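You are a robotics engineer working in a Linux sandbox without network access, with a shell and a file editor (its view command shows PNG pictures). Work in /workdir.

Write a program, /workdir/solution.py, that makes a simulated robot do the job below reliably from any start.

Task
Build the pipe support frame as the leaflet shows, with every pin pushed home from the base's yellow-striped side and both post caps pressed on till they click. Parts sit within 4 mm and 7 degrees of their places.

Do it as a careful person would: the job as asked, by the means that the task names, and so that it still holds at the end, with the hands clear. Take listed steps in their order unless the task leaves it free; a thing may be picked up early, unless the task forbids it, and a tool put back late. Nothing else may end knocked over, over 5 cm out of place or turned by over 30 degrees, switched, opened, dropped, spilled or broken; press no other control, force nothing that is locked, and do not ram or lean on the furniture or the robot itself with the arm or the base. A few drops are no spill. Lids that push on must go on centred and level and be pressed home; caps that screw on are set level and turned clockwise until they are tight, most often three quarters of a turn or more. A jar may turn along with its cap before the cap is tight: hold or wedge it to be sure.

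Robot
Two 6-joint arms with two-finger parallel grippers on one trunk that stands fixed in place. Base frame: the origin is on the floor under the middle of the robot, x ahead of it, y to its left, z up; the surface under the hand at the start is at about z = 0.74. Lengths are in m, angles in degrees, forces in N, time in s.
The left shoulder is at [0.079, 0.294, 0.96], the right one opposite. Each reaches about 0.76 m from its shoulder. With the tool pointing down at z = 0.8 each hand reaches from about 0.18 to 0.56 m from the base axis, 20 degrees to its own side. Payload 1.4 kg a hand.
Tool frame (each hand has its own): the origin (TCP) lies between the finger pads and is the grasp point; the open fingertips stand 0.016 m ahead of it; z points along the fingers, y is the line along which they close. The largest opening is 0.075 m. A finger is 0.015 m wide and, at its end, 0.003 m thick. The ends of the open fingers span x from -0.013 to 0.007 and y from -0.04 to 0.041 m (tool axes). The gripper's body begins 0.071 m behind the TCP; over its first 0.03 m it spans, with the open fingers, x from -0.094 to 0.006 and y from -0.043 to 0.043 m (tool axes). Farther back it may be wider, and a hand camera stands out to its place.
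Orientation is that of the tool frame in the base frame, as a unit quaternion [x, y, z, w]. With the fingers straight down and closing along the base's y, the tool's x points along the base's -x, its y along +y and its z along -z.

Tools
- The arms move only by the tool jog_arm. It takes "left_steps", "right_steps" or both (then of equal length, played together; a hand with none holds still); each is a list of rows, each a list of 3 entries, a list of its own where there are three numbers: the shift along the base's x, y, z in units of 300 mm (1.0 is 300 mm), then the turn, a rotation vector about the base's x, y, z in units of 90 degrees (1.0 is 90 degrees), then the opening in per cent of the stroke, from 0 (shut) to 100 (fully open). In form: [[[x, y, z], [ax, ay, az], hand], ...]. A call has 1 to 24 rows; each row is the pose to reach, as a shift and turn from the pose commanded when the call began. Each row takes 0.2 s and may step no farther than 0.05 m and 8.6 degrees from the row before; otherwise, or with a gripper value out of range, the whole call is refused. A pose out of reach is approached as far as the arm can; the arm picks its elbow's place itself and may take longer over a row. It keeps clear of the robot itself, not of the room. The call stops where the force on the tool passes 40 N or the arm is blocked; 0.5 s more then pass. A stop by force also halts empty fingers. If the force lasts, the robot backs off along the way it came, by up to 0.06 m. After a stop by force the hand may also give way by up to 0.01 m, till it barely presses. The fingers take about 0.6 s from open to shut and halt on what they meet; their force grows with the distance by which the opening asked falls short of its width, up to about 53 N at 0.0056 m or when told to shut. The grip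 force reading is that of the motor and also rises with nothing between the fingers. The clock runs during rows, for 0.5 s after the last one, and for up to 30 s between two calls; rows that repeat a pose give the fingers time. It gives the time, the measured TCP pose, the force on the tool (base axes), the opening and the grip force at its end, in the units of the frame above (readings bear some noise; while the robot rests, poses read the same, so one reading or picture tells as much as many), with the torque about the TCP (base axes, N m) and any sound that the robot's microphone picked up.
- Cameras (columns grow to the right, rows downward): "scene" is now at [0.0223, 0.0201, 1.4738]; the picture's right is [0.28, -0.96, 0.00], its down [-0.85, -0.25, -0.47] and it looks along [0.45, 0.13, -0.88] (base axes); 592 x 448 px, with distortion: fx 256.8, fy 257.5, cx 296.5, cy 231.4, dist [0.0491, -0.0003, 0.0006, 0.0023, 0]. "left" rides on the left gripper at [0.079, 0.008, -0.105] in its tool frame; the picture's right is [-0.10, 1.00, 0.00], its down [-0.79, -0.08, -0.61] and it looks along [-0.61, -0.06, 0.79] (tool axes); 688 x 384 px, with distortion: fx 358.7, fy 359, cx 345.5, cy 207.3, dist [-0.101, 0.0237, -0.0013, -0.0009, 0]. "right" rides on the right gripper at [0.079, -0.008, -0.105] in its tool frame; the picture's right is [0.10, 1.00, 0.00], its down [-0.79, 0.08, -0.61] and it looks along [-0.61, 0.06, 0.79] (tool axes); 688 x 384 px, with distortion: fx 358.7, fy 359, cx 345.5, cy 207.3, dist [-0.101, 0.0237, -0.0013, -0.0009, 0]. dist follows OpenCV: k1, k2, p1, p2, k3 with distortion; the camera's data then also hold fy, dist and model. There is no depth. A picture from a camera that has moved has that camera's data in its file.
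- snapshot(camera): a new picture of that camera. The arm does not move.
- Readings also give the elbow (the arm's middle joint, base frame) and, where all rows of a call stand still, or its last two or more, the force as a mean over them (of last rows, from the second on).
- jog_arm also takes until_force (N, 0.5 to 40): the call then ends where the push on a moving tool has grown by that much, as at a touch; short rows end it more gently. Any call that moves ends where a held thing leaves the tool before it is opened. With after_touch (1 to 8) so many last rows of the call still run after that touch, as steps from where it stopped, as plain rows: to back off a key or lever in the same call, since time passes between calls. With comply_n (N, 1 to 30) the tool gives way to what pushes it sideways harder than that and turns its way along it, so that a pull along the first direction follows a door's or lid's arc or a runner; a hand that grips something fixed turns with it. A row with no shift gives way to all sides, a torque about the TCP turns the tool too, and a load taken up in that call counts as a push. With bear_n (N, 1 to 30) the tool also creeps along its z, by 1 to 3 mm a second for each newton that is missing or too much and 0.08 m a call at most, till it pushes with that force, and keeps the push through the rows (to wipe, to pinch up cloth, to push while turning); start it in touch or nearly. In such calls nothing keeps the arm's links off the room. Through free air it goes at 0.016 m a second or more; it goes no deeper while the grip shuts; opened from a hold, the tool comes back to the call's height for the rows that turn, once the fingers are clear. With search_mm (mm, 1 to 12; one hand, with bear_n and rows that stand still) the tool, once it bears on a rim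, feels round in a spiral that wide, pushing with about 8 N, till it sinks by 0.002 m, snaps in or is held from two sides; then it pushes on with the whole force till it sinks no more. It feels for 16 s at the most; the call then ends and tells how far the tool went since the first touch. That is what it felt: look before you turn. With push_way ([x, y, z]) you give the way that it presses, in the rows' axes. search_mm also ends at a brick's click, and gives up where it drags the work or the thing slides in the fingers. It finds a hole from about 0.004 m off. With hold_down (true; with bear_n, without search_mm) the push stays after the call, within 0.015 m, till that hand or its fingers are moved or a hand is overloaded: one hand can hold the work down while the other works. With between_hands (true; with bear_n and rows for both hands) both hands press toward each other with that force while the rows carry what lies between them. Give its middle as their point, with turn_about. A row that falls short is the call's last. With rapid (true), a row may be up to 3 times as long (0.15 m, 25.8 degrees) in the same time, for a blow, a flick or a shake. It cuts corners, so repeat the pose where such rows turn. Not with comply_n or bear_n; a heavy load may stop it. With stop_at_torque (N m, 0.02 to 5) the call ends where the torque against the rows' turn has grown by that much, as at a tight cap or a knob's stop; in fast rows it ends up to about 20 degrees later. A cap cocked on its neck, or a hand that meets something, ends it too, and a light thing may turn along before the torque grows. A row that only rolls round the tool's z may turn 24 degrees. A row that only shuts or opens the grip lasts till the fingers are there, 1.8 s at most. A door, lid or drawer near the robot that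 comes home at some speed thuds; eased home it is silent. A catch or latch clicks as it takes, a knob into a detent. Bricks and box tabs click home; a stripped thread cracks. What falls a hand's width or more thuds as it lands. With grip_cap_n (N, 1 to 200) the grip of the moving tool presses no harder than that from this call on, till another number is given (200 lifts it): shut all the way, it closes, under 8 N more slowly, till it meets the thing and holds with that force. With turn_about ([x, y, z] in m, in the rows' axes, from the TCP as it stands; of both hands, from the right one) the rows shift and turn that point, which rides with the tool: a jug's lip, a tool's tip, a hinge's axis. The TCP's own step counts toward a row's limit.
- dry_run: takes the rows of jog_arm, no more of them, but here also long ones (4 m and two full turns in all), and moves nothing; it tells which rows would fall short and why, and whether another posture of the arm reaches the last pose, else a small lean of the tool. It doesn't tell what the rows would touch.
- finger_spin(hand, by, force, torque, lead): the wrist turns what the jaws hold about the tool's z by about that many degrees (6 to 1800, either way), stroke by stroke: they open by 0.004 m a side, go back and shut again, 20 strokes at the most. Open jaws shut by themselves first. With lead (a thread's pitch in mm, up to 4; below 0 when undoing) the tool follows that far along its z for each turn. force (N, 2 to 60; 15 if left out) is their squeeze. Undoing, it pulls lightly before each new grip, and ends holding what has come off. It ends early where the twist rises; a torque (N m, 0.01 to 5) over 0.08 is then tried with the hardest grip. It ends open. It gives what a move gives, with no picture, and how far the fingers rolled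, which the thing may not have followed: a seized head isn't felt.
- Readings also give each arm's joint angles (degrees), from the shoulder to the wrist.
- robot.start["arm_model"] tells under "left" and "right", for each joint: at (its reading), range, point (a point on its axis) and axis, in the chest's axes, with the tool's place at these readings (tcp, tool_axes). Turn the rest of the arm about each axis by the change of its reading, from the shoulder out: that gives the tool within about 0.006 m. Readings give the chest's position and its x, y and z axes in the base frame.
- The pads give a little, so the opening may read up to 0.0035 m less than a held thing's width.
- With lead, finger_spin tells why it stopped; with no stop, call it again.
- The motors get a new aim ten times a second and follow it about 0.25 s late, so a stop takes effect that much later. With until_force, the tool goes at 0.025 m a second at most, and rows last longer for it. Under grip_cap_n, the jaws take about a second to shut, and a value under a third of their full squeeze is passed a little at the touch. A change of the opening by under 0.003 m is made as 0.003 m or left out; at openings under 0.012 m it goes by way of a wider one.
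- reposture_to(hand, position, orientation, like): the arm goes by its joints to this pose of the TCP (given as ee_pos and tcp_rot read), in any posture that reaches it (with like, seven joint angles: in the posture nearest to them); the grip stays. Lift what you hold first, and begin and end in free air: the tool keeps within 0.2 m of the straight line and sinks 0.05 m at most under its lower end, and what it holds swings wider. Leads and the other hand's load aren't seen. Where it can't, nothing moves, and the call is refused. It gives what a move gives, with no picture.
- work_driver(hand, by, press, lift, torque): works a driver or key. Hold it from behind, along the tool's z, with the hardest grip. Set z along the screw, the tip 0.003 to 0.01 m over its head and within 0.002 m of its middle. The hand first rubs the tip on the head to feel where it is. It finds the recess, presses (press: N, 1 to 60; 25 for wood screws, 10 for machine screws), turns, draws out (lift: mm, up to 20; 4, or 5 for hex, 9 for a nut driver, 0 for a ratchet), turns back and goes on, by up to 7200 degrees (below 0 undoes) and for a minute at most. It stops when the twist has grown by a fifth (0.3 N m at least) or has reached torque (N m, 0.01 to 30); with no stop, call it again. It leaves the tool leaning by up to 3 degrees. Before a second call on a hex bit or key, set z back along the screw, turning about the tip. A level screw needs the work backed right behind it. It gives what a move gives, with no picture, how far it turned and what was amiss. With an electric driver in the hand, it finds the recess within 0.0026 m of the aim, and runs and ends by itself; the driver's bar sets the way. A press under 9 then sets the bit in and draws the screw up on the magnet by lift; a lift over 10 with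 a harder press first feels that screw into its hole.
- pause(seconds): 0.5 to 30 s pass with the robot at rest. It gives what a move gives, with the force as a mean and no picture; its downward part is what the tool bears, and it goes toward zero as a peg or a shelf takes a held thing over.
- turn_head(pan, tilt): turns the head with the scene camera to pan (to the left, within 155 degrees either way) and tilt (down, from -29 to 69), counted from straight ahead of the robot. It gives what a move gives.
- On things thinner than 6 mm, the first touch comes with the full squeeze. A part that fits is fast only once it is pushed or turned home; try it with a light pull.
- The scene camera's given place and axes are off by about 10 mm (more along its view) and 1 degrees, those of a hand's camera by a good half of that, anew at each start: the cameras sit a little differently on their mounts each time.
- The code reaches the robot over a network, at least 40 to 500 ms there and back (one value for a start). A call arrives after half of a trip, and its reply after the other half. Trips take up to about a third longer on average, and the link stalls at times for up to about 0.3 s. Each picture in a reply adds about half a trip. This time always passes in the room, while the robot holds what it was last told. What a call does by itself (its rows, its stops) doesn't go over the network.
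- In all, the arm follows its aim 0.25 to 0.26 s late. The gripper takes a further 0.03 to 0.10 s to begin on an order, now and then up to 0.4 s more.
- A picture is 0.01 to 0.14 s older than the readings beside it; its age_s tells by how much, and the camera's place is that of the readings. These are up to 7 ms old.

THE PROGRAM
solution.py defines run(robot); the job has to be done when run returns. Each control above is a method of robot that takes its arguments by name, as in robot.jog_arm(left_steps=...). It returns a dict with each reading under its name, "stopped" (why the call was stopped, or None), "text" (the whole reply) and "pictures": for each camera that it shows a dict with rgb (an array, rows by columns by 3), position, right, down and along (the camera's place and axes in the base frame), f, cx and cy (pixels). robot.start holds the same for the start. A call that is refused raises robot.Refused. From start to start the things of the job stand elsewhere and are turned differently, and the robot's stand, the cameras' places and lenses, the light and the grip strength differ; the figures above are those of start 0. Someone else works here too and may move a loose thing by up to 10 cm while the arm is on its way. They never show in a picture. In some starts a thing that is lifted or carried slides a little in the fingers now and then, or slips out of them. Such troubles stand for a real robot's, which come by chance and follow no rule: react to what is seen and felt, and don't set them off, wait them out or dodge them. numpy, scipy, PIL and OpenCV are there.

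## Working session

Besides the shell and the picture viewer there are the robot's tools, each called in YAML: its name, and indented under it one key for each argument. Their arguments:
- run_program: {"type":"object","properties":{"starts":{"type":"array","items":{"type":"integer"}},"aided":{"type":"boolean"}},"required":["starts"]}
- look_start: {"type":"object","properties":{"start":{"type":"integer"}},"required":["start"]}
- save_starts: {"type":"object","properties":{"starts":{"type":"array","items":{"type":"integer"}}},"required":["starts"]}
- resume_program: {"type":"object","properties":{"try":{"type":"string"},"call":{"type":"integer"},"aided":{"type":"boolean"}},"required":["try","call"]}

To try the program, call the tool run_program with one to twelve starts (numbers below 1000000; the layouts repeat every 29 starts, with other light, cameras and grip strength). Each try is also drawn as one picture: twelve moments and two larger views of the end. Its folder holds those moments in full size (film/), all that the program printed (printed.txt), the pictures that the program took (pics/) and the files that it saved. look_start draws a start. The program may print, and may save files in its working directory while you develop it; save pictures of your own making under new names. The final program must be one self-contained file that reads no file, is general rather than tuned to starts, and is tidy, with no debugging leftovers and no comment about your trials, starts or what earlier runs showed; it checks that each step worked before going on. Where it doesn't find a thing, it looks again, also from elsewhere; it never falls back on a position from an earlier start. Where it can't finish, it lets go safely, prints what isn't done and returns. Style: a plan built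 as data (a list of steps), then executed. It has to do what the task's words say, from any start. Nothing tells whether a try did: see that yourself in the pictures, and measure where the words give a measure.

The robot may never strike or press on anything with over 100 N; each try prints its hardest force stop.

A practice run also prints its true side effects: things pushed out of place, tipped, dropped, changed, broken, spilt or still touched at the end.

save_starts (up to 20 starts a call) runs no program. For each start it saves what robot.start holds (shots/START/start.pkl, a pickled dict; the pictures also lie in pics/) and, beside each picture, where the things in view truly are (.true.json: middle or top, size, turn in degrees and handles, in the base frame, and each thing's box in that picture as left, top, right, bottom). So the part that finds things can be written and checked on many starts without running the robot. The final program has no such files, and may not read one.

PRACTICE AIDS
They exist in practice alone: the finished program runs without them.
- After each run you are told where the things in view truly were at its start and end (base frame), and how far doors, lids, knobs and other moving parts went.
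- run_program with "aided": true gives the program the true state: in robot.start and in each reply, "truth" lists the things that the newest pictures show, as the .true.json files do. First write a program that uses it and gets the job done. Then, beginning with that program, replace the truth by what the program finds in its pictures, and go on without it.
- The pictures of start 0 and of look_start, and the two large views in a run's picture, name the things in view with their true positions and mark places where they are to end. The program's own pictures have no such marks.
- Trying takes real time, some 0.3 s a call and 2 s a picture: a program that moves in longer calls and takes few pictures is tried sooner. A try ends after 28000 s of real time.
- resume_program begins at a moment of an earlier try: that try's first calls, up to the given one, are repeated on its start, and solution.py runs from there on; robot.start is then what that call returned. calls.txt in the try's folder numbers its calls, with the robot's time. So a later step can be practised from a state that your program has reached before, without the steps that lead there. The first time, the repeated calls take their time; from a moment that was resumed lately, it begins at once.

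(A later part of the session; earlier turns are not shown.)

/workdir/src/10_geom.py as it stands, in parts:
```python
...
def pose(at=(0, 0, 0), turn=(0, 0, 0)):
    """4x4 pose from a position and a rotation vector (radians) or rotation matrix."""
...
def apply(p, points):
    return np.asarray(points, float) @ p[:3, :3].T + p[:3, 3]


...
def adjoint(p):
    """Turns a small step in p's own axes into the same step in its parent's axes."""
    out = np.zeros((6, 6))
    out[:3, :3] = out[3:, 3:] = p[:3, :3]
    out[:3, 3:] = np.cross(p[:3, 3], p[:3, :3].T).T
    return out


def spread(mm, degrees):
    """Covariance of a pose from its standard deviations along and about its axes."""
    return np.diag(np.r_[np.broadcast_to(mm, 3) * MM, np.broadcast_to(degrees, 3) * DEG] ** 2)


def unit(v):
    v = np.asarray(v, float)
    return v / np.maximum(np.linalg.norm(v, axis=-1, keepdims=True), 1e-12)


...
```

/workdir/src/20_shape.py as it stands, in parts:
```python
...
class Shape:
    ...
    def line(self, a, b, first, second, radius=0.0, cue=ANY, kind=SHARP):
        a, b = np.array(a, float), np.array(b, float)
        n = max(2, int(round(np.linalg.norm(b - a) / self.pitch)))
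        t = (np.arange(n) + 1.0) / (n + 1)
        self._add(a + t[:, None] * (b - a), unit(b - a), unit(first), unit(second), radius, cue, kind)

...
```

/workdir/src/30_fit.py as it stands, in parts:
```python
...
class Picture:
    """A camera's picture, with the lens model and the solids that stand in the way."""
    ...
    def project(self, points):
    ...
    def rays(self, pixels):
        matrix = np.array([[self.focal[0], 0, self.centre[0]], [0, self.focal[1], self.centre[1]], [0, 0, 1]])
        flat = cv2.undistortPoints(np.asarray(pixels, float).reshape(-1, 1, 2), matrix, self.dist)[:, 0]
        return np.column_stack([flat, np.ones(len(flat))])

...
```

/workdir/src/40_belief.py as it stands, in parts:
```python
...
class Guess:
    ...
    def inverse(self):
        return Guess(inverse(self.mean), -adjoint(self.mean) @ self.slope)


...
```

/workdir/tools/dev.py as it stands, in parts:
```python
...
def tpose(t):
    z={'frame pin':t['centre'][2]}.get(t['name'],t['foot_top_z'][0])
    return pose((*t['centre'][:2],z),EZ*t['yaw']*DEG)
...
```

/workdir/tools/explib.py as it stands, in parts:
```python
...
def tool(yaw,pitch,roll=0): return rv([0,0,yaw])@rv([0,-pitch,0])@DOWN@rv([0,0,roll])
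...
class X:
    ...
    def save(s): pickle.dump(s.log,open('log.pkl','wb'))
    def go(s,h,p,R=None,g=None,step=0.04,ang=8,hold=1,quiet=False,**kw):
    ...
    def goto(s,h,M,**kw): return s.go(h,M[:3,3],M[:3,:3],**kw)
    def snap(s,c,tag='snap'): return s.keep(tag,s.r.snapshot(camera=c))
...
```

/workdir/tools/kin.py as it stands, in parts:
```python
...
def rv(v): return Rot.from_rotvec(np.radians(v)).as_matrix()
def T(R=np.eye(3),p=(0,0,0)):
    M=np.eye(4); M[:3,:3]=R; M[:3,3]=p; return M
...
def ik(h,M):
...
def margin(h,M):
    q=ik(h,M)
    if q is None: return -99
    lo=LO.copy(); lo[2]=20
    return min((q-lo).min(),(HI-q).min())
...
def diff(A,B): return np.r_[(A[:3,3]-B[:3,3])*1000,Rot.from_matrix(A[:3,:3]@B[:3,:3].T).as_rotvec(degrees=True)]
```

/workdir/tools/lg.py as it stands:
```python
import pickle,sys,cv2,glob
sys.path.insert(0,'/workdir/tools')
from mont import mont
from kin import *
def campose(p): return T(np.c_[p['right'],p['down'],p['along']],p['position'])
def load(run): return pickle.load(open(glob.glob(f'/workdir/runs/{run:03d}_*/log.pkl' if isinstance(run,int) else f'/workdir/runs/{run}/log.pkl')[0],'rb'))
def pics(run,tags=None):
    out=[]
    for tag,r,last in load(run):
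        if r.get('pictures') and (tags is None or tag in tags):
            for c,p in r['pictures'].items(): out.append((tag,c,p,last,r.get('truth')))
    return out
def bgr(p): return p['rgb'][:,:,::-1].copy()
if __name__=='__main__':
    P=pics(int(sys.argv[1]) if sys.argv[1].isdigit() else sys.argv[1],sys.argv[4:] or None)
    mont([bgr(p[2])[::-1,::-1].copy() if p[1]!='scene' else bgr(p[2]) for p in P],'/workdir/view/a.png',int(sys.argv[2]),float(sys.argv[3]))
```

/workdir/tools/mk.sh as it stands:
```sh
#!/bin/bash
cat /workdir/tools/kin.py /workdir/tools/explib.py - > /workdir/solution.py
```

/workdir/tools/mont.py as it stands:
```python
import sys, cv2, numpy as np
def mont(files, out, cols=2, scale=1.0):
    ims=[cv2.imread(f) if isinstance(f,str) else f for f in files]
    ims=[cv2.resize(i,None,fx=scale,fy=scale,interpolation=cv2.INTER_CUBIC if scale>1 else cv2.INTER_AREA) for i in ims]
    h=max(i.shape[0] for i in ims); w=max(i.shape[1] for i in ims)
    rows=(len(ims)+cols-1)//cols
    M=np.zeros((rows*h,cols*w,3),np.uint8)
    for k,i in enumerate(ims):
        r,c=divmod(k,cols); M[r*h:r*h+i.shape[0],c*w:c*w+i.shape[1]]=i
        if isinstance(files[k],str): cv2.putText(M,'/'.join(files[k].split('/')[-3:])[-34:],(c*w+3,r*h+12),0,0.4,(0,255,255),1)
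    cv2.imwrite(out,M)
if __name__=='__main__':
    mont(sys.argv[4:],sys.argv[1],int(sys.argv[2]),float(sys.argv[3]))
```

View /workdir/view/a.png

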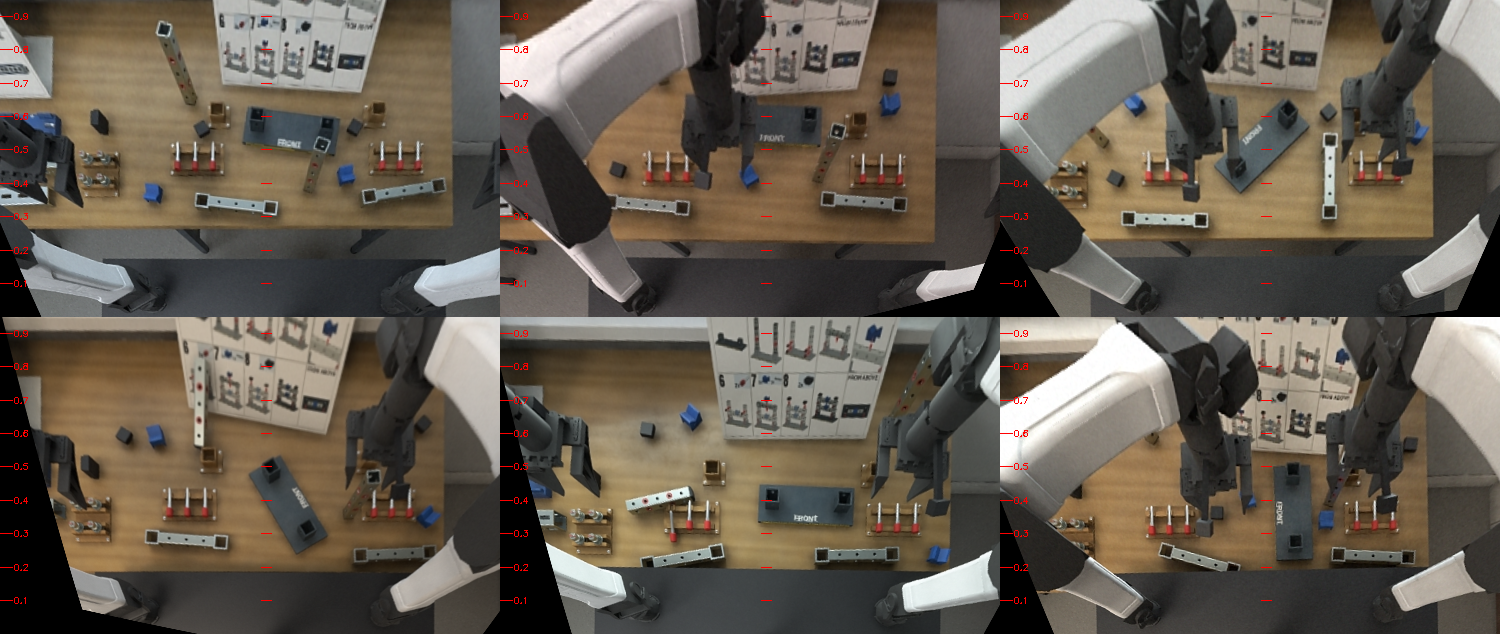

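```bash
cd /workdir; tools/mk.sh <<'EOF'
def run(robot):
    x=X(robot)
    x.go('left',[0.16,0.5,1.0],tool(60,0),quiet=True)
    h='right'
    x.go(h,[0.33,-0.25,0.99],tool(0,0),quiet=True)
    for p,yaw,pitch in(([0.36,-0.05,0.97],120,10),([0.36,-0.0,0.88],130,30),([0.33,0.05,0.84],120,45),([0.28,0.05,0.98],110,20)):
        M=T(tool(yaw,pitch),p); print(ik(h,M))
        if margin(h,M)>1: x.goto(h,M,quiet=True); x.snap(h,'stand')
    x.go(h,[0.33,-0.1,0.95],tool(60,10),quiet=True)
    x.go(h,[0.33,-0.1,0.92],tool(20,30),quiet=True)
    rng=np.random.default_rng(0)
    np.set_printoptions(precision=1,suppress=True)
    for k in range(6):
        goal=T(x.cmd[h][:3,:3],np.array([0.35,-0.1,0.92])+rng.normal(size=3)*0.01)
        x.goto(h,goal,quiet=True); out=[]
        for i in range(5):
            e=diff(pose(x.last,h),goal); out.append(f'{e[:3]} {np.linalg.norm(e[3:]):.2f}')
            x.goto(h,T(rv(-e[3:])@x.cmd[h][:3,:3],x.cmd[h][:3,3]-e[:3]/1000),quiet=True,hold=0)
        print(*out)
    goal=x.cmd[h].copy(); out=[]
    for k in range(8):
        x.go(h,x.cmd[h][:3,3]-[0,0,0.003],quiet=True,hold=0); out.append(diff(pose(x.last,h),x.cmd[h])[:3])
    print(*out)
    print(x.last['text'])
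    x.save()
EOF
```

```text
(no output)
```

run_program:
  starts: [26]
  aided: true

```text
start 26: the program ran to its end; ended at 68 s after 56 calls; force stops 0; side effects: none; picture: runs/009_start26/film.png
truly, at the start (base frame, m): frame base middle [0.375, 0.03, 0.768], turned -86.0 degrees; frame post middle [0.609, 0.331, 0.835], turned -19.0 degrees; frame pin middle [0.388, 0.382, 0.763], turned -90.0 degrees; frame pin middle [0.388, 0.33, 0.763], turned -90.0 degrees; frame pin middle [0.388, 0.278, 0.763], turned -90.0 degrees; frame crossbar middle [0.279, 0.324, 0.755], turned -93.0 degrees; pipe cradle middle [0.665, 0.334, 0.755], turned -91.0 degrees; frame post middle [0.654, -0.233, 0.835], turned -3.0 degrees; frame pin middle [0.388, -0.218, 0.763], turned -90.0 degrees; frame pin middle [0.388, -0.27, 0.763], turned -90.0 degrees; frame pin middle [0.388, -0.322, 0.763], turned -90.0 degrees; frame crossbar middle [0.276, -0.281, 0.755], turned -100.0 degrees; pipe cradle middle [0.631, -0.291, 0.755], turned 176.0 degrees; post cap middle [0.569, 0.015, 0.751], turned 1.0 degrees; post cap middle [0.554, -0.342, 0.751], turned 34.0 degrees
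truly, at the end (base frame, m): frame base middle [0.375, 0.03, 0.768], turned -86.0 degrees; frame post middle [0.609, 0.331, 0.835], turned -19.0 degrees; frame pin middle [0.388, 0.382, 0.763], turned -90.0 degrees; frame pin middle [0.388, 0.33, 0.763], turned -90.0 degrees; frame pin middle [0.388, 0.278, 0.763], turned -90.0 degrees; frame crossbar middle [0.279, 0.324, 0.755], turned -93.0 degrees; pipe cradle middle [0.665, 0.334, 0.755], turned -91.0 degrees; frame post middle [0.654, -0.233, 0.835], turned -3.0 degrees; frame pin middle [0.388, -0.218, 0.763], turned -90.0 degrees; frame pin middle [0.388, -0.27, 0.763], turned -90.0 degrees; frame pin middle [0.388, -0.322, 0.763], turned -90.0 degrees; frame crossbar middle [0.276, -0.281, 0.755], turned -100.0 degrees; pipe cradle middle [0.631, -0.291, 0.755], turned 176.0 degrees; post cap middle [0.569, 0.015, 0.751], turned 1.0 degrees; post cap middle [0.554, -0.342, 0.751], turned 34.0 degrees; lock bolt middle [0.312, 0.594, 0.772], turned -90.0 degrees
[ 41.8812538   26.81216047  72.45832464  78.65042449  80.21636666
 -77.94078502]
[ 38.9064308   36.4369376   79.30799886  64.88637212  60.00602494
 -91.26269384]
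[ 41.29165295  36.31934181  93.64684303  38.95527412  46.09859856
 -74.23172612]
[ 56.10833949  26.49880149  71.02378234  70.37131873  73.9593379
 -52.17963149]
[-1.3 -0.4  0.5] 0.24 [ 0.7  0.7 -0.5] 0.15 [ 0.5  0.7 -0.4] 0.15 [ 0.6 -0.3 -0.3] 0.24 [-0.5  0.  -0.5] 0.49
[ 0.3  0.2 -1.4] 0.40 [-0.1 -0.3 -0.9] 0.17 [ 0.8 -0.5  0.4] 0.23 [-2.1 -0.9  0.8] 0.22 [-0.3  0.4  0.4] 0.31
[-1.5 -0.9 -1.1] 0.41 [2.  0.5 0.7] 0.28 [-0.9 -0.1 -0.9] 0.36 [0.5 0.2 0.8] 0.23 [-0.5 -0.2 -0.8] 0.20
[-0.9 -0.4  1. ] 0.34 [-0.6 -0.6 -0.6] 0.12 [-0.2  0.  -0.2] 0.16 [-0.1  0.1 -0.2] 0.16 [ 1.2 -0.6  0.7] 0.39
[-0.4 -0.9 -0.9] 0.65 [-0.3  0.1  0.3] 0.48 [-0.   0.4  0.7] 0.28 [ 0.2  0.6 -0.1] 0.16 [ 0.7  0.9 -0.1] 0.17
[-1.2  2.  -0.6] 0.22 [ 0.2 -0.3 -0.2] 0.32 [-0.3 -0.6 -0.4] 0.18 [0.9 0.4 0.7] 0.18 [0.7 0.6 0.9] 0.29
[-0.7  0.7 -0.1] [-0.8  1.6  0.3] [-1.6  0.2 -0.2] [-0.7  0.3 -0.6] [-1.   0.7 -0.2] [-0.9  0.8 -0.3] [-0.1  0.8  0.1] [-0.7  1.  -0.1]
time_s: 67.7
left_ee_pos: [0.1605, 0.5009, 0.9997]
left_tcp_rot: [-0.502, 0.865, -0.001, 0.0]
left_wrist_force: [-0.1, -0.2, -0.1]
left_ft_torque: [0.0, -0.02, 0.02]
left_width: 0.075
left_gripper_force: 0.1
left_joint angles: [-62.9, -0.7, 0.0, 100.8, 79.9, 89.9, -2.7]
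left_elbow: [0.0679, 0.315, 1.2238]
right_ee_pos: [0.3416, -0.1068, 0.8925]
right_tcp_rot: [-0.166, 0.951, 0.044, 0.259]
right_wrist_force: [-0.7, -0.5, 1.0]
right_ft_torque: [-0.06, 0.02, -0.02]
right_width: 0.075
right_gripper_force: 0.1
right_joint angles: [36.8, 2.2, 0.0, 125.1, 23.4, 98.7, 14.7]
right_elbow: [0.084, -0.2819, 1.2239]
right joints allow a turn about the tool's z of: [100.0, -140.0]
chest position: [0.0002, -0.0001, 0.9601]
chest axes: [[1.0, 0.0, 0.0], [0.0, 1.0, 0.0], [0.0, 0.0, 1.0]]
head pan, tilt: [0.7, 58.1]
```

```bash
cd /workdir; cat runs/009_start26/printed.txt | head -12; python tools/lg.py 9 2 1 stand
```

```text
[ 41.8812538   26.81216047  72.45832464  78.65042449  80.21636666
 -77.94078502]
[ 38.9064308   36.4369376   79.30799886  64.88637212  60.00602494
 -91.26269384]
[ 41.29165295  36.31934181  93.64684303  38.95527412  46.09859856
 -74.23172612]
[ 56.10833949  26.49880149  71.02378234  70.37131873  73.9593379
 -52.17963149]
[-1.3 -0.4  0.5] 0.24 [ 0.7  0.7 -0.5] 0.15 [ 0.5  0.7 -0.4] 0.15 [ 0.6 -0.3 -0.3] 0.24 [-0.5  0.  -0.5] 0.49
[ 0.3  0.2 -1.4] 0.40 [-0.1 -0.3 -0.9] 0.17 [ 0.8 -0.5  0.4] 0.23 [-2.1 -0.9  0.8] 0.22 [-0.3  0.4  0.4] 0.31
[-1.5 -0.9 -1.1] 0.41 [2.  0.5 0.7] 0.28 [-0.9 -0.1 -0.9] 0.36 [0.5 0.2 0.8] 0.23 [-0.5 -0.2 -0.8] 0.20
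[-0.9 -0.4  1. ] 0.34 [-0.6 -0.6 -0.6] 0.12 [-0.2  0.  -0.2] 0.16 [-0.1  0.1 -0.2] 0.16 [ 1.2 -0.6  0.7] 0.39
```

View /workdir/view/a.png

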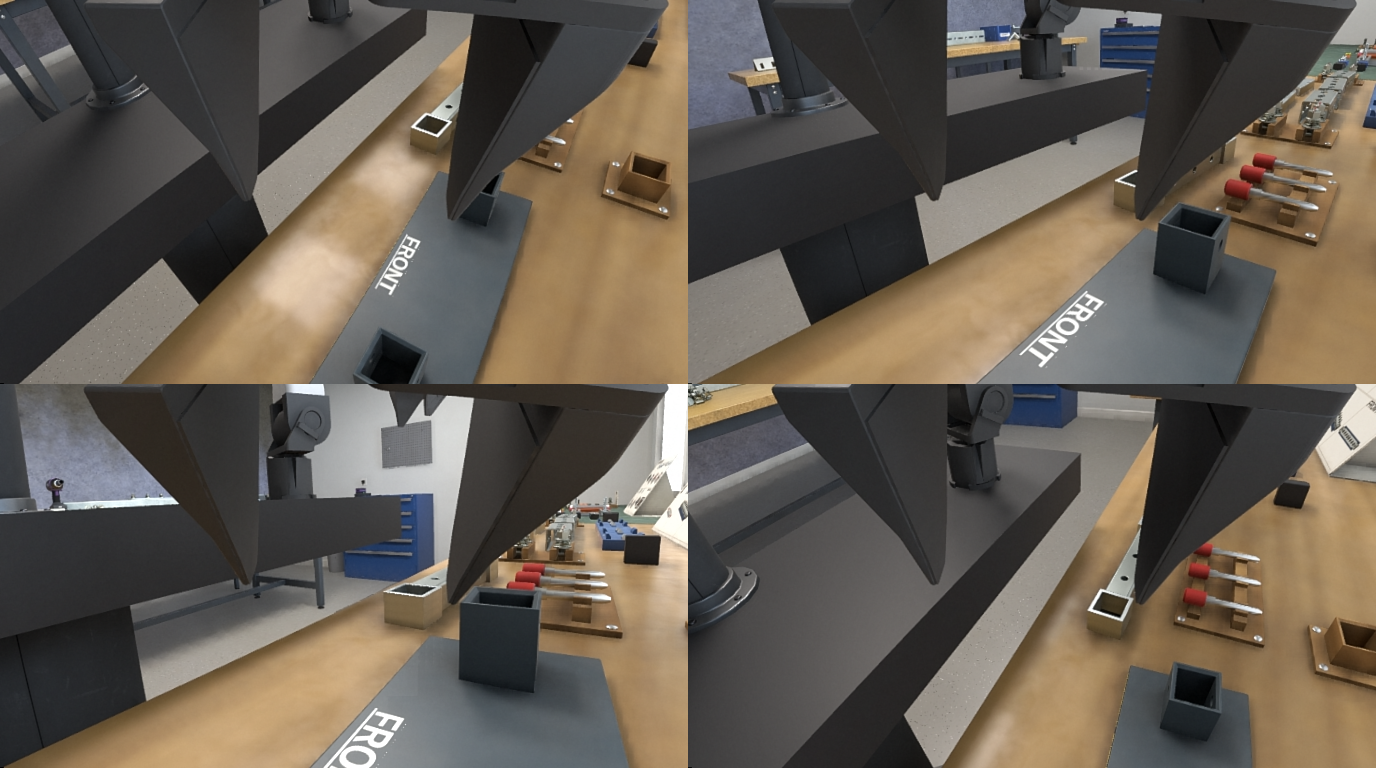

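```bash
cd /workdir/tools; export OMP_NUM_THREADS=1 OPENBLAS_NUM_THREADS=1; cat > /tmp/t.py <<'EOF'
import sys; sys.path.insert(0,'/workdir/tools')
from dev import *
P=lg.pics(9,['stand']); cams=[]
for tag,c,p,last,tr in P:
    pic=Picture(p); W=tpose([t for t in tr if t['name']=='frame base'][0]); prior=inverse(pic.given)@W
    A=adjoint(inverse(W)@kin.pose(last,c)); cov=A@spread(8,3)@A.T
    f=fit(pic,SHAPES['base'],prior,cov,5); cams.append((pic,W@inverse(f.place))); print(f.support)
def tri(obs):
    A=0;b=0
    for k,u in obs.items():
        pic,C=cams[k]; d=unit(C[:3,:3]@pic.rays([687-u[0],383-u[1]])[0]); Q=np.eye(3)-np.outer(d,d); A=A+Q; b=b+Q@C[:3,3]
    return np.linalg.solve(A,b)*1000
def onz(k,u,z):
    pic,C=cams[k]; d=C[:3,:3]@pic.rays([687-u[0],383-u[1]])[0]; return (C[:3,3]+d*(z-C[2,3])/d[2])*1000
print(tri({1:(458,70),2:(404,110),3:(392,69)}),tri({0:(427,37),1:(455,118),2:(404,153),3:(393,108)}))
for z in(.88,.893,.9): print(z,onz(0,(0,292),z),onz(3,(150,330),z),onz(3,(392,69),z),onz(0,(118,105),z),onz(3,(70,200),z))
print(onz(0,(150,383),.74),onz(3,(270,383),.74))
EOF
python /tmp/t.py; python - <<'EOF'
import json
for s in (0,8,24,9):
    for t in json.load(open(f'/workdir/shots/{s}/pics/000_scene.true.json'))['things']:
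        if t['name']=='leaflet': print(t)
EOF
```

```text
0.5892641073703045
0.8550189406394325
0.7964837687637641
0.8778629305110528
[164.55 430.43 858.96] [162.13 441.97 788.38]
0.88 [ 184.32 -161.18  880.  ] [186.31 -31.11 880.  ] [180.94 372.8  880.  ] [ 61.95 -13.64 880.  ] [ 21.37  19.9  880.  ]
0.893 [ 200.58 -157.52  893.  ] [197.55 -34.07 893.  ] [192.58 339.23 893.  ] [ 87.32 -20.98 893.  ] [ 45.11  13.08 893.  ]
0.9 [ 209.33 -155.56  900.  ] [203.61 -35.66 900.  ] [198.86 321.15 900.  ] [100.98 -24.93 900.  ] [ 57.89   9.4  900.  ]
[ 217.64 -149.22  740.  ] [203.73  12.23 740.  ]
{'name': 'leaflet', 'centre': [0.689, 0.051, 0.873], 'size': [0.42, 0.193, 0.265], 'yaw': -99.0, 'tilt': 0, 'foot_top_z': [0.74, 1.005], 'box': [282, 79, 434, 203]}
{'name': 'leaflet', 'centre': [0.633, -0.121, 0.873], 'size': [0.42, 0.193, 0.265], 'yaw': -89.0, 'tilt': 0, 'foot_top_z': [0.74, 1.005], 'box': [259, 96, 415, 209]}
{'name': 'leaflet', 'centre': [0.642, -0.028, 0.873], 'size': [0.42, 0.193, 0.265], 'yaw': -95.0, 'tilt': 0, 'foot_top_z': [0.74, 1.005], 'box': [196, 91, 346, 196]}
{'name': 'leaflet', 'centre': [0.643, -0.011, 0.873], 'size': [0.42, 0.193, 0.265], 'yaw': -87.0, 'tilt': 0, 'foot_top_z': [0.74, 1.005], 'box': [217, 58, 377, 176]}
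```

```bash
cd /workdir/tools; export OMP_NUM_THREADS=1 OPENBLAS_NUM_THREADS=1
cat > /tmp/t.py <<'EOF'
import sys; sys.path.insert(0,'/workdir/tools')
from dev import *
P=lg.pics(9,['stand']); ims=[]
for k in (3,1):
    tag,c,p,last,tr=P[k]
    pic=Picture(p); W=tpose([t for t in tr if t['name']=='frame base'][0]); prior=inverse(pic.given)@W
    A=adjoint(inverse(W)@kin.pose(last,c)); cov=A@spread(8,3)@A.T
    f=fit(pic,SHAPES['base'],prior,cov,5); C=W@inverse(f.place)
    for z in (0.745,0.763):
        res=0.0005; X,Y=np.meshgrid(np.arange(.57,.31,-res),np.arange(.44,.2,-res),indexing='ij')
        px=pic.project(apply(inverse(C),np.stack([X,Y,0*X+z],-1)))
        im=cv2.remap(pic.rgb[:,:,::-1],*px.astype(np.float32).transpose(2,0,1),cv2.INTER_CUBIC)
        for v in np.arange(.328,.57,.02): r=int((.57-v)/res); cv2.line(im,(0,r),(480,r),(0,255,0) if abs(v-.388)<.001 else (90,90,90)); cv2.putText(im,f'{(v-.388)*1000:.0f}',(0,r),0,.35,(255,255,255))
        for v in np.arange(.21,.44,.02): r=int((.44-v)/res); cv2.line(im,(r,0),(r,520),(0,255,0) if abs(v-.33)<.001 else (90,90,90)); cv2.putText(im,f'{(v-.33)*1000:.0f}',(r,10),0,.35,(255,255,255))
        ims.append(im)
ims[2]=cv2.resize(P[1][2]['rgb'][::-1,::-1,::-1][130:260,510:670],None,fx=3,fy=3,interpolation=cv2.INTER_CUBIC)
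mont(ims[:3],'/workdir/view/a.png',3,1)
EOF
python /tmp/t.py; python - <<'EOF'
import sys; sys.path.insert(0,'/workdir/tools')
import lg
print([p[0] for p in lg.pics(5)])
EOF
```

```text
['base', 'base', 'sock', 'sock', 'sock', 'sock', 'pin', 'pin', 'pin', 'pin', 'pin', 'bar', 'bar', 'bar', 'bar', 'cap', 'cap', 'cradle', 'cradle', 'cradle', 'holder', 'post', 'post', 'post', 'post', 'fing', 'fing', 'fing', 'fing', 'fing']
```

View /workdir/view/a.png

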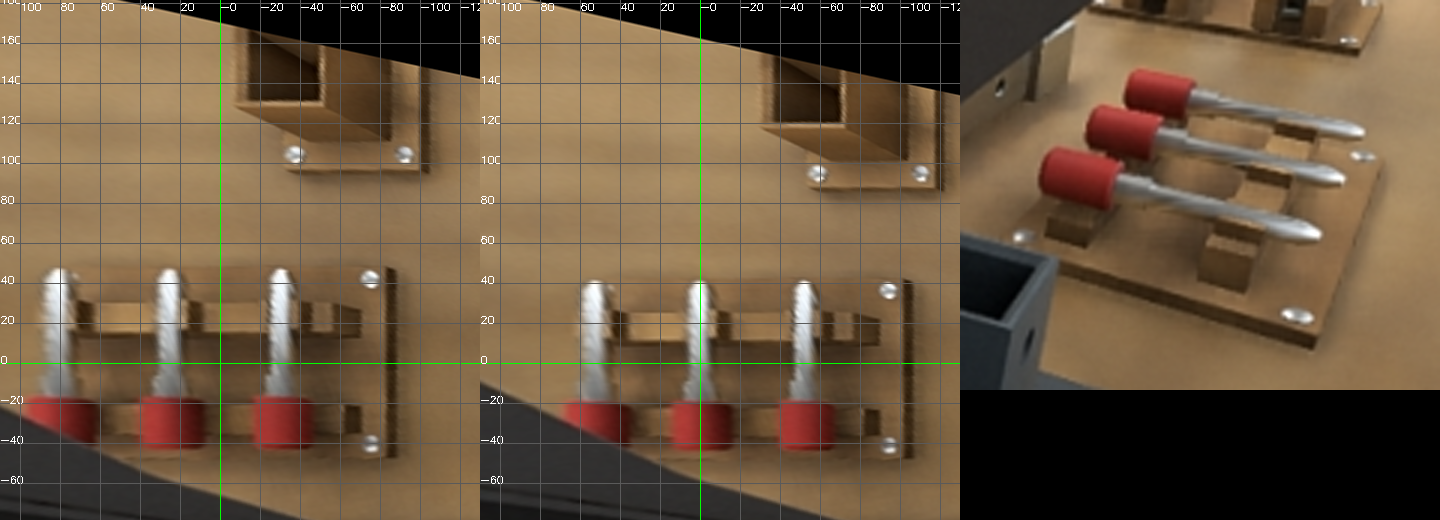

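```bash
cd /workdir/tools; python lg.py 5 3 0.75 pin cap cradle holder
```

```text
(no output)
```

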